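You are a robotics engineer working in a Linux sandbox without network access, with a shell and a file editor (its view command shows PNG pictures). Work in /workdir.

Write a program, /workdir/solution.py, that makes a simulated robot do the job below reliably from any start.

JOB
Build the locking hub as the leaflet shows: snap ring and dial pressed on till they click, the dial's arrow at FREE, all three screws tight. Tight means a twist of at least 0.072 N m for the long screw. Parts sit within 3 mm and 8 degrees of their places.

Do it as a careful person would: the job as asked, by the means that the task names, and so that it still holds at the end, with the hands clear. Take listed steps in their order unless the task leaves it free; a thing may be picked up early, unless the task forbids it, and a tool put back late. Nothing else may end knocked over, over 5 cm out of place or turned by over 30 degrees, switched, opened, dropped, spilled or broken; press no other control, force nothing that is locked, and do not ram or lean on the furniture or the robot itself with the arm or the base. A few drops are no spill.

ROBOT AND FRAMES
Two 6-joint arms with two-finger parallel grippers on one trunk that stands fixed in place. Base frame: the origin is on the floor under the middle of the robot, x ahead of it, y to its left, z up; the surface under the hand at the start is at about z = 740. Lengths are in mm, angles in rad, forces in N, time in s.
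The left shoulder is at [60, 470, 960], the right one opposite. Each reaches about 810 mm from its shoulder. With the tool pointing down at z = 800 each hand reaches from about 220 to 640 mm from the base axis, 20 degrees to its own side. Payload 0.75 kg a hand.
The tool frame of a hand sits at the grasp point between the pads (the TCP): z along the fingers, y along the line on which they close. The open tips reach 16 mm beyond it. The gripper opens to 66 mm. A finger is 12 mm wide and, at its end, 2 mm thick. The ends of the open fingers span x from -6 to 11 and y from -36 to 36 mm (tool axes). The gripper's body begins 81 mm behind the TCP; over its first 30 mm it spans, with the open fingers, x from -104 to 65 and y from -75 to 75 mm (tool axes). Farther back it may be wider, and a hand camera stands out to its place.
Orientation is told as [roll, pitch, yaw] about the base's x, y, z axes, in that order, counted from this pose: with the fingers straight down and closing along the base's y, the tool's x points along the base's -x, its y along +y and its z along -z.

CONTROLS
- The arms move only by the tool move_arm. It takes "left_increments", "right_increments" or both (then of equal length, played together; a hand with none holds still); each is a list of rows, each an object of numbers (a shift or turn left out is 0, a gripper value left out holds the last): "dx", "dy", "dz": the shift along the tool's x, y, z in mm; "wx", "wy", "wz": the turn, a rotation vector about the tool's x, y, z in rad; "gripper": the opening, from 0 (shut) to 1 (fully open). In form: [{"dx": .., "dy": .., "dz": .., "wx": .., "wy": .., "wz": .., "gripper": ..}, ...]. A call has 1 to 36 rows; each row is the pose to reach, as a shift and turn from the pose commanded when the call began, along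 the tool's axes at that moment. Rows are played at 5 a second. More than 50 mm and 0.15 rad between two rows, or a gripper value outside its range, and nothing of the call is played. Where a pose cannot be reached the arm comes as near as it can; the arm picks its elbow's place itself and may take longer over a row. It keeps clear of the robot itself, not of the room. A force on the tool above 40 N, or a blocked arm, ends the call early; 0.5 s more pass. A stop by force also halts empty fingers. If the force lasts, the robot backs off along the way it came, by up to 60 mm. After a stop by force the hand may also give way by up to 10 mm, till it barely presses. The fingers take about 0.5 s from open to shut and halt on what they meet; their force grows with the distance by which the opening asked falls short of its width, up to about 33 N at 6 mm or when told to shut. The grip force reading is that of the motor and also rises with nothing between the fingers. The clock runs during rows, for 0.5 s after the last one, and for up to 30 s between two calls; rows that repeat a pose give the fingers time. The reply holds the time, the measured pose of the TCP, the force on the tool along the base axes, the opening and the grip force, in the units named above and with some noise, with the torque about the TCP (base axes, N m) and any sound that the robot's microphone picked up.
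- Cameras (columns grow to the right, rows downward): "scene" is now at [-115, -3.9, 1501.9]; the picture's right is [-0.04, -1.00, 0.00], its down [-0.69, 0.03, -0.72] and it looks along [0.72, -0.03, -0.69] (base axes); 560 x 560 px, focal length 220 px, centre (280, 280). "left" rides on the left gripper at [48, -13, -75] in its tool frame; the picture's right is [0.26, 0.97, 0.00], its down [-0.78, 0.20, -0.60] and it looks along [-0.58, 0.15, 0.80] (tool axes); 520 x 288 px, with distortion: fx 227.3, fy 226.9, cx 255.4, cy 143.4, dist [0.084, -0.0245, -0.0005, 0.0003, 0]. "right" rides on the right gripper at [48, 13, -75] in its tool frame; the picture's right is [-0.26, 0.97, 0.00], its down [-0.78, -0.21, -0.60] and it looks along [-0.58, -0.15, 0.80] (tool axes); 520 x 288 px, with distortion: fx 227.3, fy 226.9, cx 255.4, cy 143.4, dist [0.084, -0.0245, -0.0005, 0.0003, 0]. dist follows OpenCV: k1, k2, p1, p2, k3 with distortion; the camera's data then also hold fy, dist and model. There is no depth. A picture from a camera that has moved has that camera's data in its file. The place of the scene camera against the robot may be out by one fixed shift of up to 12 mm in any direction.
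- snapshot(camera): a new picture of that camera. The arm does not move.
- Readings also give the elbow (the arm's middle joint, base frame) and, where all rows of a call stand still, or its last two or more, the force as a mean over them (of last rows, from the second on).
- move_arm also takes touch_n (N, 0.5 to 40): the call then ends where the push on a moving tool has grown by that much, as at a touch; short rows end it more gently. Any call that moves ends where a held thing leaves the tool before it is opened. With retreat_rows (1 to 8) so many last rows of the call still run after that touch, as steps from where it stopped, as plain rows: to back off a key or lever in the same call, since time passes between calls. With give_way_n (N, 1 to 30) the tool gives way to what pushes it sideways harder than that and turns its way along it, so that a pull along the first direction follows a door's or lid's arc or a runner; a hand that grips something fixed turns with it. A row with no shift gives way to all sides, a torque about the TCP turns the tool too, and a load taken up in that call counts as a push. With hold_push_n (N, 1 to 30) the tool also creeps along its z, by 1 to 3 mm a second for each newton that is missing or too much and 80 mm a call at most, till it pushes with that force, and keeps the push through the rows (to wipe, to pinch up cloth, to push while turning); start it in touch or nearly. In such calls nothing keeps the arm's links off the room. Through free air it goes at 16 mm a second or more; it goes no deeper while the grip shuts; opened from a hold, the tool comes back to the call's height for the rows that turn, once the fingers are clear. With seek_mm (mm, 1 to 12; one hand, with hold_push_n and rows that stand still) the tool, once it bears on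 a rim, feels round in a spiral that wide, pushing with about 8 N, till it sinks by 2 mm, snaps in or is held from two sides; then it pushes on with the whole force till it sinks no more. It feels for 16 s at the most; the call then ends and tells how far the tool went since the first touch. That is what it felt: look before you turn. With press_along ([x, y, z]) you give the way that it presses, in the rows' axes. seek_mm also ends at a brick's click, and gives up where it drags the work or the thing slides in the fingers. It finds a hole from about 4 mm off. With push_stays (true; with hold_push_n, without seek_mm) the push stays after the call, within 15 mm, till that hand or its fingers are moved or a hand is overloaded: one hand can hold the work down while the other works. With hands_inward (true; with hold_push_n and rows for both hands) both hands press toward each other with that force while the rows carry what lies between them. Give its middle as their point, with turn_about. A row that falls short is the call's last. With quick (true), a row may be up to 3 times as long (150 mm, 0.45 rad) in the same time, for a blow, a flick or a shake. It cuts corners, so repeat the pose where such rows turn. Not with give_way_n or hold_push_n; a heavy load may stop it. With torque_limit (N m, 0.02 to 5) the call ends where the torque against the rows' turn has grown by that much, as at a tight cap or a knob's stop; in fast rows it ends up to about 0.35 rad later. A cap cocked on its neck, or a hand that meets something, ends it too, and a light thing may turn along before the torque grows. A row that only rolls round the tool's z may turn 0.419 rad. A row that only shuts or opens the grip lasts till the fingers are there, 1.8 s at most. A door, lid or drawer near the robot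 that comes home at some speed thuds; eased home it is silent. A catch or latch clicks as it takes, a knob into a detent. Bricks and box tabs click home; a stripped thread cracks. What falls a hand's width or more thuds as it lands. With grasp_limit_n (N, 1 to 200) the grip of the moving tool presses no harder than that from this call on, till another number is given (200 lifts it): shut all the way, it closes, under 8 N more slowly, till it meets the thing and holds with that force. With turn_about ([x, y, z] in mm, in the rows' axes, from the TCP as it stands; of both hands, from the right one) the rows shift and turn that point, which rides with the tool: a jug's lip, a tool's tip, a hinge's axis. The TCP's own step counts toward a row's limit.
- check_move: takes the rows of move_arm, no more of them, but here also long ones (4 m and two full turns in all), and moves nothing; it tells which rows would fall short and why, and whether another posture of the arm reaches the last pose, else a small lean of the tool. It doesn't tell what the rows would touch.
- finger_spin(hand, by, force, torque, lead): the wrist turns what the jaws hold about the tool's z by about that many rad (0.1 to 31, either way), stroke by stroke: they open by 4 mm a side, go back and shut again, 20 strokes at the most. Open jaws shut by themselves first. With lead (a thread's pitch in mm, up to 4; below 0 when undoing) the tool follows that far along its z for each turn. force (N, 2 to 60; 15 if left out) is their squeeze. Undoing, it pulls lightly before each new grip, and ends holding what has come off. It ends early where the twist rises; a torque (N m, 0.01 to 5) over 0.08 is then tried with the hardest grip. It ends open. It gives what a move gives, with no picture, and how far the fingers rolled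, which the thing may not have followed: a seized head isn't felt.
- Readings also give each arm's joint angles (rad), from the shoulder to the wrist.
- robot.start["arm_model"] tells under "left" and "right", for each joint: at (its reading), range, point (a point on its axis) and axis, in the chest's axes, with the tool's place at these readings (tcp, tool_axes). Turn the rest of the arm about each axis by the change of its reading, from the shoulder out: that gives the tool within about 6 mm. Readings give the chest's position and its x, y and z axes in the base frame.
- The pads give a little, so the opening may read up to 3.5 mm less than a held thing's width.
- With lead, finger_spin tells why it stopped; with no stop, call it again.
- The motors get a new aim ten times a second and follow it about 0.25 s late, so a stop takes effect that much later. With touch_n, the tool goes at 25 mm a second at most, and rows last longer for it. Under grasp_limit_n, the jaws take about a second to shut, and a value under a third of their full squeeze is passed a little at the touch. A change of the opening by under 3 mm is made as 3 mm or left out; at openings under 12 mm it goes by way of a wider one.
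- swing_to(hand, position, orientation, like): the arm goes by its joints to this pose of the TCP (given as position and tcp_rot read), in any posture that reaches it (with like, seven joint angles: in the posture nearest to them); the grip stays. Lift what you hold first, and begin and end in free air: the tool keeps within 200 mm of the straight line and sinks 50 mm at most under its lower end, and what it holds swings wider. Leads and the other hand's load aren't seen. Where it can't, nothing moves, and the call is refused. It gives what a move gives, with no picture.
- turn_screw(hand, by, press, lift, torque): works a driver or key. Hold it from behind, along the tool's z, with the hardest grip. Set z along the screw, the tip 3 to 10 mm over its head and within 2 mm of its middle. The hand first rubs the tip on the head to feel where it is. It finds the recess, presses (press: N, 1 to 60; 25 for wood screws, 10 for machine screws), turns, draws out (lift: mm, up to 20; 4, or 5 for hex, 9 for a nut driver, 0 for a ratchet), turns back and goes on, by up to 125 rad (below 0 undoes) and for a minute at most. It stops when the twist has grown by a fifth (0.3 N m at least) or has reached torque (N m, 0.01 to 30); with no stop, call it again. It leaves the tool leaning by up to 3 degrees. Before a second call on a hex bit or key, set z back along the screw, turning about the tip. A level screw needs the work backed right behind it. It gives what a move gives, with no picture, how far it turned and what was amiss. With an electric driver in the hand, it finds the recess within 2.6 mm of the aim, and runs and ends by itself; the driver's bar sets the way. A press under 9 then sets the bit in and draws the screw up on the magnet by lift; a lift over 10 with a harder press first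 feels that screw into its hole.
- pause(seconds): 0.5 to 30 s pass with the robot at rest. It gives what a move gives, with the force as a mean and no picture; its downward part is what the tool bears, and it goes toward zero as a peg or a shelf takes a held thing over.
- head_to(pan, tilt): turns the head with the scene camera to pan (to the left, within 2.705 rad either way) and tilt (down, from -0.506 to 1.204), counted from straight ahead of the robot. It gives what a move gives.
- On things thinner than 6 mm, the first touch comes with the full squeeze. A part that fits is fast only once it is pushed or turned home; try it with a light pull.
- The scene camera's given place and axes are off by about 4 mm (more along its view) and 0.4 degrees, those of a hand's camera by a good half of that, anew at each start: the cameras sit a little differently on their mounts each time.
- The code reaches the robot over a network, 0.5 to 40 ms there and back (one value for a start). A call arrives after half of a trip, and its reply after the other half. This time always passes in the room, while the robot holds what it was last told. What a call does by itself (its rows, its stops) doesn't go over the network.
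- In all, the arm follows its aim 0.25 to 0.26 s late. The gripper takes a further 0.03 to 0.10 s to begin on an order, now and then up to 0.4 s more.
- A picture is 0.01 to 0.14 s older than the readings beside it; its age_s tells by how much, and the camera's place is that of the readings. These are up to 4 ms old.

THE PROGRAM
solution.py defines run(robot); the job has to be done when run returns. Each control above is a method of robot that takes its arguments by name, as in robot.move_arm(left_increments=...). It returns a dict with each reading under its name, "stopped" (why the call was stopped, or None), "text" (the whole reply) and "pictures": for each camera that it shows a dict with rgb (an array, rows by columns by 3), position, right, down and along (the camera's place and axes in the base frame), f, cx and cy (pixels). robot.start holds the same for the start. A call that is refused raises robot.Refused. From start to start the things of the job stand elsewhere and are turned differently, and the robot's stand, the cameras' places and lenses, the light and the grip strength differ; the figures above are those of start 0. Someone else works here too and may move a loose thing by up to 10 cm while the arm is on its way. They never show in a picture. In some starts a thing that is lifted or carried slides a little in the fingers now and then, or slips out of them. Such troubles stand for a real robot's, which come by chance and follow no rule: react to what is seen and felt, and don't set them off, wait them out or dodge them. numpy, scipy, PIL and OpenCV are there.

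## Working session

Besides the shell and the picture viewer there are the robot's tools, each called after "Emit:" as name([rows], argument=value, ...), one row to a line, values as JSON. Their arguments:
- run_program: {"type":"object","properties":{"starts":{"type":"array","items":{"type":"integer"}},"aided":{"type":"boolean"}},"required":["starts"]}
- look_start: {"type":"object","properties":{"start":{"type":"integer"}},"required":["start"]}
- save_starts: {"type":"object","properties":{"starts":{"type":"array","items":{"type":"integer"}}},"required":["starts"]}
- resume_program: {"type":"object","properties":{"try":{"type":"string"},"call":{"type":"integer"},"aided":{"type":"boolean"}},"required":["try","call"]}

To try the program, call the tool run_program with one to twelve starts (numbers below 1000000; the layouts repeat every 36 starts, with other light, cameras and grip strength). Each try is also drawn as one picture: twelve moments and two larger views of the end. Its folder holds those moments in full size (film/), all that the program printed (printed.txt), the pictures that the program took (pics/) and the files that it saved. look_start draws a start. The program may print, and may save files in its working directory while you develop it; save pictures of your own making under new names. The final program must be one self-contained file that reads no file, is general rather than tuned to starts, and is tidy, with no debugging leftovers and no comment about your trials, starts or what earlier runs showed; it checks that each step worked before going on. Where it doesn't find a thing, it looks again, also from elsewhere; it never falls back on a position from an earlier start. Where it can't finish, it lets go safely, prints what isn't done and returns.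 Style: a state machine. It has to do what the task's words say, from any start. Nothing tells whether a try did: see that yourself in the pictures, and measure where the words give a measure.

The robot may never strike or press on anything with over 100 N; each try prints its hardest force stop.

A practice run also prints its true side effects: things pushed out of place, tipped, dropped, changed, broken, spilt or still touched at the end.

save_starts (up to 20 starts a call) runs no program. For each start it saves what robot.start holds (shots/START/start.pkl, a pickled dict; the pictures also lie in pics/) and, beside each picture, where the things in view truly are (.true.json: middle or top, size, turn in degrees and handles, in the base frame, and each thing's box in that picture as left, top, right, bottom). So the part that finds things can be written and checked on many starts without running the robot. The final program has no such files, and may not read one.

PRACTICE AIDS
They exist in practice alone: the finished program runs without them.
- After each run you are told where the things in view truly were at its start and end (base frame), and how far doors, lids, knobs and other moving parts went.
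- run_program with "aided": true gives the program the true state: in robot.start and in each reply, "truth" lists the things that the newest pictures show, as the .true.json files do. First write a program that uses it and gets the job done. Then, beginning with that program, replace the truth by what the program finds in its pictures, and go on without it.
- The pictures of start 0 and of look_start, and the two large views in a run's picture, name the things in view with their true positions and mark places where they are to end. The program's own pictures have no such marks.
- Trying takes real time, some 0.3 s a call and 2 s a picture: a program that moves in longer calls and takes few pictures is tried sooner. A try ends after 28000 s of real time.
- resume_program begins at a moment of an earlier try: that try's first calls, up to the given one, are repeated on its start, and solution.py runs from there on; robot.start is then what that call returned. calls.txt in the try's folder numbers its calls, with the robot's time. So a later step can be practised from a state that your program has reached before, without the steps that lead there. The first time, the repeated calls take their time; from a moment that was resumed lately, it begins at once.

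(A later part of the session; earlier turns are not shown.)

```bash
cd /workdir && cat src/k_job.py
```

```text
# ---------------------------------------------------------------- the job

IN_HAND = np.array([2.5, 0.5, 2.5, 0.02, 0.1, 0.04])
AT_HUB = np.array([1.5, 1.5, 1.2, 0.006, 0.006, 0.006])
STILL = np.array([0.4, 0.4, 0.4, 0.002, 0.002, 0.002])
IN_PLACE = np.array([0.8, 0.8, 0.6, 0.008, 0.008, 0.02])
SLIDES = [(0, 0, 0), (0, 0, 0.12), (0, 0, -0.12), (0, 0, 0.24), (0, 0, -0.24), (-1.5, 3, 0), (1.5, -3, 0)]
WIDE_SLIDES = list(product((-4, 0, 4), (-5, 0, 5), (-0.5, -0.33, -0.16, 0, 0.16, 0.33, 0.5)))
NUDGES = np.array([(-0.5, 0, 0), (-1.5, 0.6, 0), (-1.5, -0.6, 0), (0.3, 0, 0), (-2.3, 0, 0), (-0.7, 1.2, 0), (-0.7, -1.2, 0)])
BODY_TOP = 34.0
TWISTS = (0.14, 0.08)
DRIVER_PUSH = 9.0
PATIENCE = 14


class Job(Survey):
    """The state machine. Each state is a method that returns the next one.

    part: what is being worked on. move: how it is taken next. attempt: the move that last brought it to the hub.
    screw: the one that the driver is set on.
    """

    def __init__(self, robot):
        super().__init__(robot)
        self.part, self.move, self.attempt, self.screw = None, None, None, None
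        self.post, self.driver_rest = np.zeros(3), None

    def slack_screws(self):
        return [part for part in self.parts if part.shape is SCREW and not part.tight]

    def progress(self):
        self.setbacks, self.attempt = 0, None
        mark_point(self, 'c%d%s' % (len(self.fitted), 't' * (3 - len(self.slack_screws()))))

    # -- measuring

    def in_hand(self, arm, pictures, things=(), doubts=(), hiding=()):
        """Fits the held part, with whatever else is given; the first picture is from the holding hand."""
        part, grip, fits = arm.held.part, arm.tool @ pose(PINCH), []
        if not arm.holds():
            raise Trouble("the %s has left the fingers" % part.name)
        part.pose = arm.tool @ arm.held.pose
        doubts = {**dict(doubts), part: doubt(IN_HAND, part, grip) + doubt([0, 0, 0, 0, 0, 0.05])}
        for slides in (SLIDES, WIDE_SLIDES):
            starts = [grip @ twist([x, 0, z, 0, turn, 0]) @ inv(grip) @ part.pose for x, z, turn in slides]
            fits += [Fit([*things, part], pictures, doubts, starts={part: start}, riding={part: pictures[0]}, hiding=hiding)
                     for start in starts]
            fit = max(fits, key=lambda fit: fit.score(part) + fit.score())
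            if fit.score(part) > 0.5:
                break
        held = keep_turn(part, arm.mount @ fit.between(pictures[0], part), arm.held.pose)
        say('  hand pics', [p.index for p in pictures], 'part', np.array([fit.score(part, p) for p in pictures]), 'hub', np.array([[fit.score(t, p) for p in pictures] for t in things]).ravel(), 'w', arm.width, 'slid', np.round(untwist(inv(arm.held.pose) @ held) * DEG, 1))
        note(fit)
        arm.held.pose, part.pose = held if fit.score(part) > UNSEEN else arm.held.pose, None
        return fit

    def take_bearings(self, arm):
        """Sets an arm's belief of its place by a look at the hub; tells whether the hub was seen."""
        other = arm.partner
        held = [Thing(other.held.part.shape, other.tool @ other.held.pose)] if other.held else []
        camera = self.locate(arm, arm.look(other), arm.q, 14, [6, 6, 6, 0.03, 0.03, 0.03], held)
        if camera is not None:
            self.calibrate()
            arm.set_trim(camera @ inv(arm.tool @ arm.mount))
        return camera is not None

    def watch(self, arm, target, unlike=None):
        """Takes the other hand to where it can watch this one at work on a point."""
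        eye = arm.partner
        for _ in range(3):
            self.travel(eye, self.posts(arm, target, unlike), OPENING)
            if self.take_bearings(eye):
                self.post = eye.tool[:3, 3]
                return
            unlike = apply(eye.tool, eye.mount[:3, 3])
        raise Trouble("the hub is not seen from the side")

    def watched(self, arm):
        return norm(arm.partner.tool[:3, 3] - self.post) < 15.0

    def stereo(self, arm, earlier=()):
        """Pictures of the hub from both hands, what it is known by, the doubts about all these, and the rest of it."""
        pictures, (marks, rest) = [arm.look(), *earlier, arm.partner.look(arm)], self.landmarks()
        doubts = {mark: doubt(IN_PLACE) for mark in marks if mark.shape in (CAM, COVER)}
        doubts.update({picture: doubt(STILL if k else AT_HUB, picture, self.base.pose) for k, picture in enumerate(pictures)})
        return pictures, marks, doubts, rest

    def adopt(self, arm, fit, pictures, marks):
        """Takes over what a fit tells of the cameras' places and of the parts on the hub."""
        for hand, picture in ((arm, pictures[0]), (arm.partner, pictures[-1])):
            hand.set_trim(fit.poses[picture] @ inv(picture.pose) @ hand.trim)
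        for mark in marks:
            if fit.score(mark) > SEEN:
                mark.pose = fit.poses[mark]

    def sight(self, arm, earlier=()):
        """Measures the held part against the hub; tells how well it shows in all, and from the side."""
        pictures, marks, doubts, rest = self.stereo(arm, earlier)
        fit = self.in_hand(arm, pictures, marks, doubts, rest)
        self.adopt(arm, fit, pictures, marks)
        say('    off', np.round(self.offset(arm.tool @ arm.held.pose, 0) * DEG, 1), 'cams', *[np.round(untwist(inv(self.base.pose) @ fit.poses[p] @ inv(p.pose) @ self.base.pose) * DEG, 1) for p in pictures], truth_of(self, self.part, arm.tool @ arm.held.pose))
        return fit.score(self.part), fit.score(self.part, pictures[-1])

    def first_sight(self, arm):
        """Measures the held part over its mate: from a second side too, if the first one does not tell enough."""
        target = self.goal(self.part, self.part.entry)[:3, 3]
        self.watch(arm, target)
        if self.part is self.driver or min(self.sight(arm)) < FAINT:
            earlier = arm.partner.look(arm)
            self.watch(arm, target, earlier.pose[:3, 3])
            if self.sight(arm, [earlier])[0] < UNSEEN:
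                raise Trouble("the %s is not seen in the fingers" % self.part.name)

    def offset(self, T, height):
        """How far a pose of the part is from the one over its mate at this height."""
        return untwist(inv(self.goal(self.part, height, self.move.turn) @ self.part.nose) @ T @ self.part.nose)

    # -- handling

    def holding_at(self, T):
        """The tool's pose that gives the held part this pose, or comes as near to that as the reach allows."""
        arm, held = self.move.arm, self.move.arm.held
        pivot = rot_log((held.pose @ self.move.grip)[:3, :3])
        noses = [pose(held.nose(), rot_exp(-share * pivot) @ held.pose[:3, :3]) for share in np.linspace(0, 1, 9)]
        poses = [arm.leant(T @ held.part.nose @ inv(nose), held.nose()) for nose in noses]
        return next((S for S in poses if arm.slack(S) > -20), poses[0])

    def aim(self, height):
        """The tool's pose with the held part over its mate, at a height over the flange."""
        return self.holding_at(self.goal(self.part, height, self.move.turn))

    def lower(self, aside=(0, 0, 0)):
        """Lowers the held part on its mate as far as the fingers can follow it; tells its height over the flange."""
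        arm, part = self.move.arm, self.part
        release = part.free + max(part.low - tips_height(inv(arm.held.pose)), 0)
        T = shifted(self.aim(part.entry), np.array(aside) - UP * part.entry)
        return arm.sink(T, arm.held.nose(), release, part.push)

    def enter(self):
        """Sets the held part on its mate till the pictures show it lined up and in; tells its height over the flange."""
        arm, part = self.move.arm, self.part
        depth, short = min(4.5, part.entry - part.free), 4.0 if part.rod else 3.0
        self.first_sight(arm)
        for k, nudge in enumerate(min(depth / 2, 1) * NUDGES):
            T, point = shifted(self.aim(part.entry), rot_z(arm.azimuth(arm.tool[:3, 3])) @ nudge), arm.held.nose()
            way = arm.approach(T, point, 0.55, short)
            arm.follow([way(height) for height in np.linspace(short, -depth - 0.5, 5)[1:]], free=False)
            say('    stroke', arm.miss(T, point) @ rot_z(arm.azimuth(arm.tool[:3, 3])))
            arm.sink(T, point, 1.5 - depth, 3.0)
            seen, _ = self.sight(arm)
            off = self.offset(arm.tool @ arm.held.pose, 0)
            play = 3.5 if part.rod and off[2] < part.entry - 2.5 else part.play + 0.12 * k
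            if seen > UNSEEN and norm(off[:2]) < play and norm(off[3:5]) < part.sway:
                height = self.lower() if part.shape is PIN else off[2]
                if height < part.entry - depth + 2.7 or part is self.driver:
                    return height
        raise Trouble("the %s does not go in" % part.name)

    def let_go(self, arm):
        """Opens the fingers round the held part, and takes the hand off it."""
        part = arm.held.part
        arm.relax()
        part.pose, arm.held = arm.tool @ arm.held.pose, None
        arm.grip(min(arm.width + 6, OPENING), 3)
        arm.rise(part.hull(part.pose)[:, 2].max() - tips_height(arm.tool) + 14)

    def leave(self):
        """Lets the part go at the place on the table that it was brought to."""
        place = self.move.place
        self.let_go(self.move.arm)
        self.part.pose = pose([*self.part.pose[:2, 3], place[2, 3]], place[:3, :3])
        self.setbacks += 0.5

    # -- states: getting ready

    def prepare(self):
        """Measures the cameras and the arms, and finds everything."""
        for arm in self.arms:
            if not arm.learn_camera():
                self.overlook(arm, 260, 330)
                arm.learn_camera()
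        first = self.find_base()
        for arm in (first, first.partner):
            self.gauge(arm, FAR_VIEWS, 25.0)
        self.survey()
        for arm in self.arms:
            self.gauge(arm, NEAR_VIEWS)
        mark_point(self, 'c0')
        return self.choose

    def search(self):
        """Looks for what is missing: on the table, and then on the hub if it has been there."""
        self.survey()
        if self.part.pose is not None:
            return self.plan
        self.setbacks += 2
        return self.inspect if self.attempt else self.choose

    def choose(self):
        """Takes up the next step of the leaflet."""
        self.part = next((part for part in self.parts if part not in self.fitted), None)
        if self.part is None or self.setbacks > PATIENCE:
            return self.finish
        if self.part.shape is DIAL and self.slack_screws():
            self.part = next((screw for screw in self.slack_screws() if screw.cross is None), self.driver)
            if self.part is not self.driver:
                return self.run_down if self.part.owed > 0 else self.study
        if self.part.pose is None:
            return self.search
        if self.part is self.driver and self.driver.cross is None:
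            return self.study
        on_hub = self.attempt and norm((self.part.pose - self.goal(self.part, 0))[:2, 3]) < 12 and not lying(self.part.pose)
        return self.inspect if on_hub else self.plan

    # -- states: taking a part

    def plan(self):
        """Chooses the hand and the grip."""
        part = self.part
        part.pose = self.grounded(part)
        part.low = part.lowest if self.in_store(part, part.pose) else max(part.lowest, 0.8)
        if part.shape is SCREW:
            part.mate = COVER
        if part is self.driver:
            self.move = self.driver_grip(self.slack_screws())
        elif lying(part.pose):
            ends = [part.pose, part.pose @ pose([0, 0, part.height], rot_x(np.pi))][:1 + (part.shape is PIN)]
            self.move, part.pose = max(((self.raising(part, T), T) for T in ends), key=lambda pair: pair[0].worth)
        else:
            self.move = self.route(part)
        if self.move.worth < -1:
            return self.shove
        say('PLAN', part.name, self.move.arm.side, 'worth %.2f' % self.move.worth, 'at', np.round(part.pose[:3, 3]), 'tilt %.2f' % tilt_of(part.pose), 'lean %.2f' % np.arccos(-self.move.grip[2, 2]), 'heading', round(np.degrees(heading_of(part.pose @ self.move.grip))), 'turn', round(np.degrees(self.move.turn)), None if self.move.place is None else self.move.place[:2, 3], self.move.dragged, 't', round(REC.t))
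        return self.close_in

    def shove(self):
        """Pushes a part that no hand can take to where one can."""
        part = self.part
        loose = part.pose[2, 3] < FLANGE - 5 and part is not self.driver and not self.in_store(part, part.pose)
        move = self.shoving(part) if loose and not part.leads else NO_MOVE
        if not move.arm:
            self.doubt_place(part)
            raise Trouble("no hand can take the " + part.name)
        say('SHOVE', part.name, move.arm.side, 'worth %.2f' % move.worth, part.pose[:3, 3], move.place[:3, 3], 'lean %.2f' % np.arccos(-move.grip[2, 2]))
        arm, T, way = move.arm, part.pose @ move.grip, unit((move.place - part.pose)[:3, 3])
        self.use(arm)
        arm.set_trim(np.eye(4))
        self.travel(arm, shifted(T, UP * 20), 0.0)
        arm.line(T, 5.0)
        arm.line(shifted(move.place @ move.grip, SHOVE_GAP * way), 5.0, free=False)
        arm.line(shifted(arm.tool, -SHOVE_GAP * way), 4.0)
        arm.rise(30)
        part.pose = move.place
        self.setbacks += 1
        return self.choose

    def way_up(self):
        """The direction from which the fingers come to the part."""
        return self.part.pose[:3, 2] if self.part.leans(self.part.pose) else UP

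    def close_in(self):
        """Measures the part from beside it and from just over it."""
        part, arm, grip = self.part, self.move.arm, self.move.grip
        self.use(arm)
        arm.set_trim(np.eye(4))
        self.travel(arm, self.vantage(arm, part, (part.pose @ grip)[:3, :3]), OPENING)
        first, clutter, before = arm.look(), [Clutter(self.blocks(part))], part.pose
        sigmas = IN_HOLDER if part is self.driver else LEANING if part.leans(before) else RESTING
        score, found = spot(part.shape, [first], [before], 18, sigmas, part.period * (part.cross is None), hiding=clutter)
        say('  first pic', first.index, 'score %.2f' % score, np.round(untwist(inv(part.pose) @ keep_turn(part, found, part.pose)) * DEG, 1), truth_of(self, part, found))
        note_pose(first, part.shape, found)
        if score < FAINT:
            self.doubt_place(part, gone=True)
            raise Trouble("the %s is not where it was" % part.name)
        part.pose = keep_turn(part, found, before)
        change = untwist(inv(before) @ part.pose)
        if norm(change[3:]) > 0.2 or norm(change[:2]) > 10:
            self.setbacks += 1
            return self.plan if self.setbacks <= PATIENCE else self.finish
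        T, up = part.pose @ grip, self.way_up()
        self.travel(arm, shifted(T, up * ((part.hull(part.pose) @ up).max() - (apply(T, PAD) @ up).min() + 16)))
< truncated lines 284-380 >
...f.inspect
        raise Trouble("the screw does not find the body's hole")

    def inspect(self):
        """Measures how the part sits on the hub."""
        self.move = self.attempt
        arm, part = self.move.arm, self.part
        home = self.goal(part, part.seat, self.move.turn)
        top = apply(home, [0, 0, part.height])
        if not self.watched(arm):
            self.use(arm)
        self.travel(arm, watch_pose(arm, self.move.axes, top, 140 + part.radius, self.blocks()), OPENING)
        if not self.watched(arm):
            self.watch(arm, top)
        pictures, marks, doubts, rest = self.stereo(arm)
        part.pose = home
        doubts[part] = doubt([2, 2, 12, 0.1, 0.1, 0.1])
        level = [shifted(home, UP * z) for z in np.arange(0, min(part.entry - part.seat, 40) + 3, 3.0)]
        hanging = [level[max(len(level) - k, 0)] @ pose(R=R) for R in TILTS[:8] for k in (2, 4) if not part.rod]
        fit = max((Fit([*marks, part], pictures, doubts, starts={part: start}, hiding=rest) for start in level + hanging),
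                  key=lambda fit: fit.score(part) + fit.score())
        note(fit)
        self.adopt(arm, fit, pictures, marks)
        say('  inspect pics', [p.index for p in pictures], 'part', np.array([fit.score(part, p) for p in pictures]), 'hub', np.array([[fit.score(t, p) for p in pictures] for t in marks]).ravel(), 'off', np.round(untwist(inv(home) @ keep_turn(part, fit.poses[part], home)) * DEG, 1), truth_of(self, part, home))
        part.pose = keep_turn(part, fit.poses[part], home) if fit.score(part) > UNSEEN else None
        mark_point(self, 'n%d' % len(self.fitted))
        if part.pose is None:
            raise Trouble("the %s is not seen on the hub" % part.name)
        return self.judge

    def judge(self):
        """Decides what the part on the hub still needs."""
        part = self.part
        off = self.offset(part.pose, part.seat)
        lined_up = norm(off[:2]) < part.play + 1.5 and norm(off[3:5]) < 0.15 and abs(off[5]) < 0.1
        seated = lined_up and off[2] < (9.0 if part.shape is SCREW else 4.5 if self.move.arm.heard else 2.5)
        if seated and (part.pressed or not part.force):
            if part.shape not in (CAM, COVER, DIAL):
                part.pose = self.goal(part, part.seat, self.move.turn)
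            self.fitted.append(part)
            self.progress()
            return self.choose
        self.setbacks += 0.5
        say('  JUDGE not seated', np.round(off * DEG, 1))
        if self.setbacks > PATIENCE:
            return self.finish
        if lined_up and part.force and part.pose[2, 3] < FLANGE + part.entry - 3 * (part.shape is SNAP_RING):
            return self.press
        return self.coax if part.sway > 0.2 and norm(off[:2]) < 7 and part.coaxed < 3 else self.plan

    def coax(self):
        """Draws a ring or the cover, which hangs on its mate, toward its high side with the shut fingertips."""
        arm, part, R = self.move.arm, self.part, self.move.axes
        centre, tip = apply(part.pose, [0, 0, part.height]), fingertip(R)
        way = unit(((self.goal(part, 0) - part.pose @ part.nose)[:3, 3] - 20 * part.pose[:3, 2]) * [1, 1, 0])
        T = pose([*centre[:2], max(centre[2], FLANGE + 33)] - R @ tip, R)
        self.travel(arm, shifted(T, UP * 16), 0.0)
        arm.approach(T, tip, 0.8)
        for place in (T, shifted(T, way * (part.shape.tubes[0, 3] + 3.0))):
            arm.line(shifted(place, UP * arm.miss(place, tip)[2]), 2.0, free=False)
            arm.sink(place, tip, -12.0, 3.0)
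            arm.relax()
        arm.rise(22)
        part.coaxed += 1
        return self.inspect

    def press(self):
        """Presses the part home with the fingertips."""
        arm, part, R = self.move.arm, self.part, self.move.axes
        tip = fingertip(R)
        T = pose(apply(part.pose, [0, 0, part.height]) - R @ tip, R)
        self.travel(arm, shifted(T, UP * 16), 20.0 if part.shape is SNAP_RING else 0.0)
        way = arm.approach(T, tip, 0.6)
        arm.follow([way(height) for height in (1.5, 0, -1.5)], free=False)
        for force in np.linspace(8, part.force, 6):
            stopped = arm.press(shifted(T, UP * (arm.miss(T, tip)[2] - 1.0)), tip, -UP * force, rows=2)
            say('    poke %.0f' % force, arm.miss(T, tip) @ rot_z(arm.azimuth(T[:3, 3])), 'F', np.round(arm.force @ rot_z(arm.azimuth(T[:3, 3]))), extra(arm.reply)[:80])
            if arm.heard or stopped:
                break
        part.pressed = arm.heard or part.shape is PIN or self.setbacks > 3
        self.setbacks += 0.5
        arm.relax()
        arm.rise(20)
        return self.inspect

    # -- states: the screws

    def run_down(self):
        """Runs a screw down with the fingers, stroke by stroke."""
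        screw = self.part
        arm, poses = self.finger_stroke(screw)
        if len(poses) < 6:
            raise Trouble("no hand can turn the screw")
        head, poses = apply(inv(poses[0]) @ screw.pose, [0, 0, 62]), poses[::2]
        self.use(arm)
        self.travel(arm, shifted(poses[len(poses) // 2], UP * 30), OPENING)
        self.take_bearings(arm)
        arm.follow([arm.joints(shifted(T, UP * 22)) for T in poses[len(poses) // 2::-1]], FINGER_GAP)
        way = arm.approach(poses[0], head, 1.0, 11.0, 20.0)
        arm.follow([way(height) for height in (8, 5, 2, 0)], grasp_limit_n=200)
        misses, lift = 0, 0.0
        while screw.owed > 0 and misses < 6:
            start, stroke = heading_of(arm.tool), [arm.joints(shifted(T, UP * lift)) for T in poses]
            m0 = arm.miss(poses[0], head)
            stopped = arm.follow([stroke[0], *stroke], 0.0, free=False)
            held, slipped = 6.2 < arm.width < 10.2 and not stopped, "left the tool" in (stopped or "")
            screw.owed -= max(wrap(start - heading_of(arm.tool)), 0.2) * (held or slipped)
            screw.owed *= not (slipped and screw.owed < 4.0)
            misses += not held
            say('    turn owed %.1f' % screw.owed, 'm0', np.round(m0, 1), 'm1', np.round(arm.miss(poses[-1], head), 1), 'w', arm.width, 'F', np.round(arm.force), 'lift %.1f' % lift, 'real %.0f' % (_time.time() - _t0))
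            arm.follow([stroke[-1]] * 2 + (stroke[::-1] if screw.owed > 0 else []), FINGER_GAP, free=False)
            lift = np.clip(lift - 0.5 * arm.miss(poses[0], head)[2], -3.0, 2.0)
        arm.rise(25)
        arm.look(); say('   ', truth_of(self, screw, screw.pose))
        mark_point(self, 'r%d' % self.parts.index(screw))
        if screw.owed > 0:
            raise Trouble("the fingers do not get hold of the screw")
        return self.choose

    def study(self):
        """Looks down on a screw, or on the driver in its holder, to see how its cross is turned."""
        part = self.part
        top = apply(part.pose, [0, 0, part.height])
        views = {arm: self.views_down(arm, top) for arm in self.arms}
        arm = min(views, key=lambda arm: min((cost for cost, _ in views[arm]), default=np.inf))
        self.use(arm)
        arm.set_trim(np.eye(4))
        self.travel(arm, ranked(views[arm]), OPENING)
        if part is self.driver:
            picture = arm.look()
            score, found = spot(DRIVER, [picture], [part.pose], 12, IN_HOLDER * [1, 1, 1, 1, 1, 5], part.period)
            note_pose(picture, DRIVER, found)
            clear, cross = score > UNSEEN, yaw_of(found)
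            say('STUDY driver pic', picture.index, 'score %.2f' % score, 'change %.0f' % np.degrees(wrap(cross - yaw_of(part.pose), part.period)), 'cross %.0f' % np.degrees(cross), 'cost %.2f' % min(c for c, _ in views[arm]))
            part.pose = part.pose @ pose(R=rot_z(clear * wrap(cross - yaw_of(part.pose), part.period)))
        else:
            self.take_bearings(arm)
            picture = arm.look()
            score, cross = cross_in(picture, top)
            note_pose(picture, SCREW, part.pose)
            say('STUDY', self.parts.index(part), arm.side, 'pic', picture.index, 'score %.2f' % score, 'cross %.0f' % np.degrees(cross), 'cost %.2f' % min(c for c, _ in views[arm]), truth_of(self, part, part.pose))
            clear, cross = score > SEEN, cross + self.chance.normal(0, 0.07 * max(part.tries - 2, 0))
        if clear or self.setbacks > 2:
            part.cross = cross
        self.setbacks += not clear
        return self.choose

    def next_screw(self):
        """Chooses the screw that suits the grip on the driver best; if none does, the driver is put back."""
        odds = []
        for screw in self.slack_screws():
            self.driver.home = screw.home
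            _, turns = self.driver_arc(self.move.arm)
            if len(turns) and screw.cross is not None:
                odds.append((screw.prospect(turns[0], SWING_STEP * len(turns)), screw))
        say('  odds', [(self.parts.index(s), round(o, 2)) for o, s in odds])
        best, self.screw = best_of(odds)
        return self.tighten if best > 0.15 else self.stow

    def tighten(self):
        """Sets the driver on the screw a little short of the recess's turn, and sweeps it round."""
        arm, driver, screw = self.move.arm, self.driver, self.screw
        driver.home, screw.tries = screw.home, screw.tries + 1
        _, turns = self.driver_arc(arm)
        idle = ((turns[0] - screw.cross - 0.1) % (np.pi / 2) - 0.3) * (screw.tries % 2)
        self.move.turn = turns[int(np.clip(idle / SWING_STEP, 0, max(len(turns) - 22, 0)))] - yaw_of(self.base.pose)
        mark_point(self, 'd%d_%d' % (self.parts.index(screw), screw.tries))
        say('TIGHTEN', self.parts.index(screw), 'arc', round(np.degrees(SWING_STEP * len(turns))), 'from', round(np.degrees(turns[0])), 'start', round(np.degrees(self.move.turn + yaw_of(self.base.pose))), 'cross', round(np.degrees(screw.cross)), truth_of(self, screw, screw.pose))
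        if screw.tries % 2 == 0:
            screw.cross, screw.owed = None, 4 * np.pi * (screw.tries % 6 == 0)
        self.travel(arm, self.aim(driver.entry + 13))
        screw.tight = self.enter() < driver.entry + 2.5 and self.twist()
        arm.relax()
        arm.rise(18)
        self.use(arm)
        self.in_hand(arm, [arm.look()]); say('   tight', screw.tight, truth_of(self, screw, screw.pose))
        if screw.tight:
            self.progress()
        return self.next_screw

    def twist(self):
        """Sweeps the driver round under a push; tells whether the twist rose to its limit, twice at the same turn."""
        arm, driver, stops = self.move.arm, self.driver, []
        self.park(arm.partner)
        tip, (poses, turns) = arm.held.pose[:3, 3], self.driver_arc(arm)
        poses = shifted(poses, UP * (arm.sink(self.aim(driver.entry), tip, -2.5, 6.0) - 0.7))
        while len(stops) < 8 and len(poses):
            here = yaw_of(arm.tool @ arm.held.pose)
            ahead = poses[abs(wrap(turns - here)).argmin():][:36]
            arm.press(ahead[0], tip, -UP * DRIVER_PUSH, rows=2)
            stopped = arm.sweep(ahead[1:], tip, -UP * DRIVER_PUSH, torque_limit=TWISTS[len(stops) % 2])
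            stops.append(yaw_of(arm.tool @ arm.held.pose))
            say('    swept from %.0f to %.0f of %.0f' % (np.degrees(here), np.degrees(stops[-1]), np.degrees(turns[-1])), 'tip', np.round(apply(inv(self.goal(driver, 0)) @ arm.tool, tip), 1), 'h %.1f' % (apply(ahead[0], tip)[2] - FLANGE), 'tq', arm.reply[arm.side + '_ft_torque'], 'F', np.round(arm.force), 'w', arm.width)
            if "torque" not in (stopped or ""):
                break
            if len(stops) > 1 and abs(wrap(stops[-1] - stops[-2])) < 0.35:
                return True
        return False

    def stow(self):
        """Puts the driver back in its holder."""
        arm, (q, held) = self.move.arm, self.driver_rest
        self.use(arm)
        arm.set_trim(np.eye(4))
        rest = arm.true_pose(q) @ held
        self.travel(arm, self.holding_at(shifted(rest, UP * 54)))
        for k in range(12):
            self.in_hand(arm, [arm.look()])
            T, tip = self.holding_at(shifted(rest, polar(1.4 * k ** 0.5, 2.4 * k))), arm.held.pose[:3, 3]
            arm.approach(shifted(T, UP * 39), tip, 0.8)
            if arm.sink(T, tip, 2.0, 3.0) < 12.0:
                self.let_go(arm)
                arm.look(); say('   stowed', truth_of(self, self.driver, self.driver.pose))
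                return self.choose
        raise Trouble("the driver does not go into its holder")

    # -- states: setbacks, and the end

    def recover(self):
        """Frees the hands after a setback. A part that is still held is tried again or put down."""
        for arm in self.arms:
            arm.grip(None)
            if not arm.holds():
                if arm.held:
                    place = self.goal(self.part, self.part.entry)
                    over_hub = self.attempt is self.move and norm((arm.tool @ arm.held.pose - place)[:2, 3]) < 20
                    self.part.pose, self.part.dropped, arm.held = place if over_hub else None, True, None
                arm.grip(min(arm.width + 8, OPENING))
            arm.unwind()
            if arm.tool[2, 3] < 900:
                arm.line(arm.raised(arm.tool, arm.tool[2, 3] + 35), 6.0)
        holding = any(arm.held for arm in self.arms)
        if self.setbacks > PATIENCE + 3 * holding:
            return self.finish
        if not self.floors:
            return self.prepare
        if not holding:
            if self.setbacks % 4 >= 3:
                self.survey()
            return self.choose
        if self.part is self.driver:
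            return self.stow
        if self.part.shape is SCREW:
            self.part.mate = COVER
            return self.insert
        way_down = self.way_down(self.move.arm, inv(self.move.arm.held.pose) if self.part.rod else self.move.grip)
        if self.move.place is None and (way_down.worth < 0 or self.part.rod and self.setbacks < 3):
            return self.insert
        self.move = way_down if way_down.worth >= 0 else self.move
        return self.set_down

    def finish(self):
        """Lets go of what is still held, on whatever is under it, and takes the hands away."""
        for arm in self.arms:
            if arm.held:
                arm.sink(arm.tool, PINCH, TABLE - arm.tool[2, 3], 3.0)
                self.let_go(arm)
            self.park(arm)
        return None

    def report(self):
        undone = ["the %s is not fitted" % part.name for part in self.parts if part not in self.fitted]
        undone += ["a screw is not tight" for screw in self.slack_screws() if screw in self.fitted]
        print("Not done: %s." % "; ".join(undone) if undone else "The hub is built.")


def run(robot):
    job = Job(robot)
    state = job.prepare
    while state:
        try:
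            state = state()
        except (Trouble, robot.Refused, np.linalg.LinAlgError) as trouble:
            print("Setback: %s." % trouble)
            job.setbacks += 1
            state = job.recover if job.setbacks < PATIENCE + 8 else None
    job.report()
```

```bash
cd /workdir && sed -n 282,382p src/k_job.py
```

```text
        T, up = part.pose @ grip, self.way_up()
        self.travel(arm, shifted(T, up * ((part.hull(part.pose) @ up).max() - (apply(T, PAD) @ up).min() + 16)))
        second, ray = arm.look(), unit(part.pose[:3, 3] - first.pose[:3, 3])
        doubts = {part: doubt(sigmas * [0.7, 0.7, 1, 1, 1, 0.6], part, pose(part.pose[:3, 3])),
                  first: doubt(STILL, first, part.pose)}
        fit = max((Fit([part], [first, second], doubts, (6, 4, 2), {part: shifted(part.pose, ray * depth)}, hiding=clutter)
                   for depth in np.arange(-16, 17, 4)), key=lambda fit: fit.score(first) + fit.score(second))
        say('  second pic', second.index, 'score', np.array([fit.score(first), fit.score(second)]), np.round(untwist(inv(part.pose) @ fit.poses[part]) * DEG, 1), fit.poses[part][:3, 3])
        note(fit)
        if min(fit.score(first), fit.score(second)) < UNSEEN or fit.score() < FAINT:
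            self.doubt_place(part)
            raise Trouble("the two views of the %s do not agree" % part.name)
        part.pose = keep_turn(part, fit.poses[part], part.pose)
        return self.pick

    def pick(self):
        """Takes the part and lifts it."""
        part, arm, grip = self.part, self.move.arm, self.move.grip
        T, flat = part.pose @ grip, lying(part.pose)
        bearing = 8.0 if part.shape is COVER else 4.0 * (flat or part.low > part.lowest)
        span = 5.0 if flat and part.shape is SCREW else part.span
        arm.grip(part.opening, 1)
        way = arm.approach(T, PINCH, 0.8 if part.shape is COVER else 1.2, 8.0, 18.0, self.way_up())
        arm.follow([way(height) for height in (6, 4, 2, 0)], free=not bearing)
        if bearing:
            arm.press(shifted(T, UP * (arm.miss(T, PINCH)[2] - 1.0)), PINCH, -UP * bearing, rows=2)
        say('  miss', arm.miss(T, PINCH))
        if arm.grip(0, grasp_limit_n=part.squeeze):
            arm.grip(0)
        if bearing:
            arm.relax()
        say('  width', arm.width, 'force', arm.squeeze)
        shallow = part.shape is COVER and arm.width < 39.6 and not self.move.dragged
        if abs(arm.width - span + 1.0) > np.clip(0.22 * span, 1.7, 3.5) or arm.squeeze < 4.0 or shallow:
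            self.doubt_place(part)
            raise Trouble("the fingers missed the " + part.name)
        held = inv(arm.tool) @ part.pose
        held[1, 3] -= apply(held @ grip, PINCH)[1]
        lift, arm.held, part.pose = self.lift(part), Hold(part, held, arm.width), None
        part.leads = []
        if self.move.dragged:
            return self.drag
        if part is self.driver:
            self.driver_rest, part.cross, self.setbacks = (arm.q, held), None, self.setbacks + 1
        arm.rise(lift)
        self.in_hand(arm, [arm.look()])
        return self.next_screw if part is self.driver else self.insert if self.move.place is None else self.set_down

    def drag(self):
        """Draws the part over the table to where it can be lifted."""
        arm = self.move.arm
        T = self.move.place @ inv(arm.held.pose)
        if arm.line(shifted(T, UP * (arm.tool[2, 3] - 1.0 - T[2, 3])), 8.0, free=False):
            self.move.place = pose(self.move.place[:3, 3], rot_z(yaw_of(arm.tool @ arm.held.pose)))
        self.leave()
        return self.choose

    def set_down(self):
        """Puts the part on the table, to be taken anew."""
        arm, place = self.move.arm, self.move.place
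        self.use(arm)
        arm.set_trim(np.eye(4))
        self.travel(arm, self.holding_at(shifted(place, UP * 18)))
        self.in_hand(arm, [arm.look()])
        arm.sink(self.holding_at(place), arm.held.pose[:3, 3], -8.0, 3.0)
        self.leave()
        return self.choose

    # -- states: fitting a part

    def insert(self):
        """Enters the held part and lowers it."""
        arm, part = self.move.arm, self.part
        mark_point(self, 'h%d' % len(self.fitted))
        part.pressed, part.coaxed, arm.heard, self.attempt = False, 0, False, self.move
        self.move.axes = (self.goal(part, 0, self.move.turn) @ self.move.grip)[:3, :3]
        self.travel(arm, self.aim(part.entry + 13))
        self.enter()
        if part.shape is SCREW:
            return self.feed
        if part.free < part.entry and part.shape is not PIN:
            self.lower()
        mark_point(self, 'i%d' % len(self.fitted))
        self.let_go(arm)
        return self.inspect

    def feed(self):
        """Takes a screw on through the body, drawing the cover's hole over the body's on the way."""
        arm, screw = self.move.arm, self.part
        arm.sink(self.aim(0), arm.held.pose[:3, 3], BODY_TOP + 10, 3.0)
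        screw.mate = BASE
        for k in range(8):
            aside = polar(0.45 * k ** 0.5, 2.4 * k)
            arm.line(shifted(self.aim(BODY_TOP + 8), aside), 1.5, free=False)
            self.sight(arm)
            arm.line(shifted(self.aim(BODY_TOP + 3), aside), 1.5, free=False)
            if self.lower(aside) < BODY_TOP - 5:
                self.let_go(arm)
                return self.inspect
        raise Trouble("the screw does not find the body's hole")
```

```bash
cd /workdir && cat src/c_arm.py
```

```text
# ---------------------------------------------------------------- arms

OPENING = 66.0
ROW_KEYS = ("dx", "dy", "dz", "wx", "wy", "wz")
FRICTION = np.array([0.0022, 0.014, 0.006, 0.002, 0.003, 0.003])
REVERSAL = np.array([0.0008, 0.004, 0.002, 0.0015, 0.0015, 0.0015])
STICKING = np.array([0.004, 0.018, 0.015, 0.012, 0.015])
OUT_OF_REACH = "out of reach"
PINCH = np.array([3.0, 0.0, 14.0])


class Trouble(Exception):
    """A step did not work out."""


class Arm(Chain):
    """Drives one arm to true poses.

    Each joint trails its motor's aim by a band of friction, so the aim leads in the way that the joint is
    to go. What is left of the miss after a free move goes into `command`, the pose believed commanded.
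    """

    def __init__(self, robot, side):
        super().__init__(side)
        self.robot, self.side = robot, side
        self.mount, self.blank = nominal_mount(self.sign), None
        self.way = np.zeros(6)
        self.held, self.partner, self.heard = None, None, False
        self.rest = pose([300, -400 * self.sign, 980], tool_axes(0.2 * self.sign, 0))
        self.read(robot.start)
        self.goal = self.q.copy()
        self.command = self.nominal(self.q)

    def read(self, reply):
        roll, pitch, yaw = reply[self.side + "_tcp_rot"]
        self.q = self.solve(pose(reply[self.side + "_position"], rot_z(yaw) @ rot_y(pitch) @ rot_x(roll) @ TOOL_DOWN))
        self.tool = self.true_pose(self.q)
        self.width = float(reply[self.side + "_gripper_width"])
        self.squeeze = float(reply[self.side + "_finger_force"])
        self.force = np.array(reply[self.side + "_wrist_force"], float)
        self.reply = reply
        self.heard |= any(line.startswith("heard") and ("snap" in line or "click" in line)
                          for line in reply["text"].splitlines())

    def rows(self, poses):
        """Poses as rows, whose turns run on past half a circle."""
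        steps = [np.zeros(6)]
        for T in poses:
            step = untwist(inv(self.command) @ T)
            other_way = np.r_[step[:3], step[3:] - 2 * np.pi * unit(step[3:])]
            steps.append(min((step, other_way), key=lambda row: norm((row - steps[-1])[3:])))
        return [dict(zip(ROW_KEYS, map(float, step))) for step in steps[1:]]

    def can_follow(self, path):
        """Whether the robot finds a list of joint readings in reach, and clear of itself."""
        rows = self.rows([self.nominal(q) for q in path[::-1 - len(path) // 36][::-1]])
        return "fall short" not in self.robot.check_move(**{self.side + "_increments": rows})["text"]

    def play(self, aims, opening=None, **options):
        """Plays poses as rows; tells why they were stopped, if they were."""
        poses = [self.command]
        for T in aims:
            step = untwist(inv(poses[-1]) @ T)
            n = int(np.ceil(max(norm(step[:3]) / 47.0, norm(step[3:]) / 0.14, 1e-6)))
            poses += [poses[-1] @ twist(step * k / n) for k in range(1, n)] + [T]
        for first in range(1, len(poses), 36):
            chunk = poses[first:first + 36]
            rows = self.rows(chunk)
            if opening is not None:
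                rows[0]["gripper"] = float(np.clip(opening / OPENING, 0, 1))
            self.read(self.robot.move_arm(**{self.side + "_increments": rows}, **options))
            self.partner.read(self.reply)
            self.command = chunk[-1]
            stopped = self.reply["stopped"] or "as far as the arm can" in self.reply["text"] and OUT_OF_REACH
            if stopped:
                self.goal, self.command = self.q.copy(), self.nominal(self.q)
                return stopped
        return None

    def follow(self, path, opening=None, free=True, **options):
        """Runs through a list of joint readings. `free` tells that the tool touches nothing at the end."""
        aims, last = [], self.q if free else self.goal
        for q in path:
            turning = np.where(np.sign(q - last) == self.way, True, abs(q - last) > REVERSAL)
            self.way, last = np.where(turning, np.sign(q - last), self.way), np.where(turning, q, last)
            aims.append(self.nominal(q + FRICTION * self.way))
        self.goal = path[-1]
        stopped = self.play(aims, opening, **options)
        if free and not stopped:
            here, wanted = self.nominal(self.q), self.nominal(self.goal)
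            shift, turn = here[:3, 3] - wanted[:3, 3], rot_log(here[:3, :3] @ wanted[:3, :3].T)
            shift *= 0.5 + 0.5 * abs(shift) / (abs(shift) + 3.0)
            turn *= 0.4 + 0.5 * norm(turn) / (norm(turn) + 0.02)
            self.command = pose(self.command[:3, 3] + shift, rot_exp(turn) @ self.command[:3, :3])
        return stopped

    def line_path(self, start, end, speed):
        """Joint readings along a straight line, `speed` mm apart at most."""
        shift, turn = end[:3, 3] - start[:3, 3], rot_log(start[:3, :3].T @ end[:3, :3])
        n = int(np.ceil(max(norm(shift), 300.0 * norm(turn)) / speed - 1e-6))
        return [self.joints(pose(start[:3, 3] + shift * k / n, start[:3, :3] @ rot_exp(turn * k / n)))
                for k in range(1, n + 1)]

    @staticmethod
    def joint_path(start, end, speed=42.0):
        """Joint readings from one posture to another, easing in and out."""
        n = int(np.ceil((abs(end - start) * [650, 650, 450, 300, 350, 300]).max() / speed)) + 2
        steps = np.cumsum(np.minimum(np.minimum(np.arange(1, n + 1), np.arange(n, 0, -1)), 3.0))
        return [start + (end - start) * s / steps[-1] for s in steps]

    def line(self, T, speed=20.0, opening=None, free=True, **options):
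        path = self.line_path(self.tool if free else self.true_pose(self.goal), T, speed)
        return self.follow(path or [self.joints(T)], opening, free, **options)

    def miss(self, T, point):
        """By how much a point that rides on the tool is off the place where pose T would put it."""
        return apply(self.tool, point) - apply(T, point)

    def lead_in(self, T, point, drop, up):
        """A move of the joints that ends at a pose, coming down with a slight turn so that none of them sticks."""
        centre, turns = apply(T, point), [rot_exp(0.03 * unit(np.array(v) - 1.0)) for v in np.ndindex(3, 3, 3)]
        starts = np.array([pose(centre + up * drop + R @ (T[:3, 3] - centre), R @ T[:3, :3]) for R in turns])
        moves = self.joints(T) - np.array([self.joints(S) for S in starts])
        slip = np.minimum(abs(moves[:, :5]) / STICKING, 1.3)
        overreach = np.maximum(self.stretch(starts) - FULL_STRETCH - 3.0, 0)
        return moves[(slip.min(1) + 0.2 * slip.mean(1) - overreach).argmax()]

    def approach(self, T, point, within, short=3.0, drop=14.0, up=UP):
        """Comes down toward a pose, again and again till a point of the tool stops close over its place.

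        Gives the joint readings on this way as a function of the height over the pose.
        """
        q, move = self.joints(T), self.lead_in(T, point, drop, up)

        def way(height):
            return q - move * height / drop

        for k in range(6):
            if self.follow([way(1.1 * drop)] * 3 + [way(height) for height in np.linspace(drop, short, 6)[1:]]):
                raise Trouble("the hand met something on its way down")
            miss = self.miss(self.true_pose(self.goal), point)
            if norm(miss[:2]) < within + 0.1 * k and abs(miss[2]) < 1.0 + 0.3 * k:
                break
        say('   approach', k, miss @ rot_z(self.azimuth(T[:3, 3])))
        return way

    def sink(self, T, point, until, most):
        """Goes down over a pose till a point of the tool is `until` over its place, or `most` N move it no farther."""
        height, push = self.miss(T, point)[2], 0.0
        while height > until and push <= most:
            if push:
                stopped = self.press(shifted(T, UP * (height - 1.0)), point, -UP * push, rows=2)
            else:
                stopped = self.line(shifted(T, UP * max(height - 6.0, until - 3.0)), 2.5, free=False)
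            before, height = height, self.miss(T, point)[2]
            say('    push %.0f' % push, self.miss(T, point) @ rot_z(self.azimuth(T[:3, 3])), 'F', np.round(self.force @ rot_z(self.azimuth(T[:3, 3]))), 'w', self.width, extra(self.reply)[:80])
            if stopped:
                break
            push = max(push - 3.0, 0.0) if before - height > (0.7 if push else 2.5) else push + 3.0
        return height

    def relax(self):
        """Takes the load off the tool where it stands."""
        self.press(self.tool, PINCH, [0, 0, 0], rows=2)

    def rise(self, by):
        if self.line(self.raised(self.tool, self.tool[2, 3] + by), 6.0):
            raise Trouble("the hand did not come up freely")

    def press(self, T, point, force, torque=(0, 0, 0), rows=1, **options):
        """Aims at a pose, and beyond it by as much as gives this load at a point of the tool and no other."""
        self.goal = self.joints(T)
        lead = FRICTION * self.way + self.strain(self.goal, point, np.array(force, float), np.array(torque, float))
        start, aim = self.solve(self.command), self.goal + lead
        return self.play([self.nominal(start + (aim - start) * k / rows) for k in range(1, rows + 1)], **options)

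    def sweep(self, poses, point, force, **options):
        """Runs through poses while a point of the tool bears on something with this force."""
        aims = []
        for q in map(self.joints, poses):
            strain = self.strain(q, point, force, np.zeros(3))
            self.way, self.goal = np.sign(np.where(abs(q - self.goal) > REVERSAL, q - self.goal, strain)), q
            aims.append(self.nominal(q + strain + FRICTION * self.way * np.where(self.way * strain < 0, 0.6, 1.0)))
        return self.play(aims, **options)

    def unwind(self):
        """If the wrist has flipped over, lifts the hand and bends the wrist back by way of a straight one."""
        q = np.delete(self.reply[self.side + "_joint angles"], 2)
        if q[4] < 0:
            stops = [q, q - [0, 0.3, 0, 0, 0, 0], *[np.array([0.2, -0.3, 2.3, 0, bend, 0]) for bend in (-0.3, 0.3)]]
            self.follow([q for a, b in zip(stops, stops[1:]) for q in self.joint_path(a, b)])

    def grip(self, opening, rows=3, **options):
        return self.play([self.command] * rows, opening, **options)

    def set_trim(self, trim):
        self.trim = twist(untwist(trim))
        self.tool = self.true_pose(self.q)

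    def holds(self):
        """Whether the part that was taken is still between the fingers."""
        return bool(self.held) and self.squeeze > 4.0 and abs(self.width - self.held.width) < 2.0 + 0.1 * self.held.width

    def sees(self, T, P):
        """Which points the camera would see past the open fingers from pose T."""
        return self.blank.clear(self.blank.pixels(apply(inv(T @ self.mount), P)))

    def hulls(self):
        """The corners of the fingers' pieces, and of those of the hand behind them."""
        fingers = [points for hull in FINGER_HULLS for points in on_fingers(hull, self.width)]
        return [apply(self.tool, points) for points in fingers + HAND_HULLS]

    def learn_camera(self):
        """Measures how the camera sits on the hand, by the open fingers in its picture."""
        score, mount = fit_mount(self.robot.snapshot(camera=self.side)["pictures"][self.side], self.sign, self.width)
        say('mount', self.side, round(score, 2))
        if score > 0.5:
            self.mount = mount
        self.blank = self.look()
        return score > 0.5

    def look(self, *others):
        """A picture from the hand's camera, with its own fingers and these other hands masked."""
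        picture = Picture(self.robot.snapshot(camera=self.side)["pictures"][self.side], self.tool @ self.mount, self.side)
        for hull in self.hulls()[:-len(HAND_HULLS)] + [hull for other in others for hull in other.hulls()]:
            picture.cover(hull)
        return picture
```

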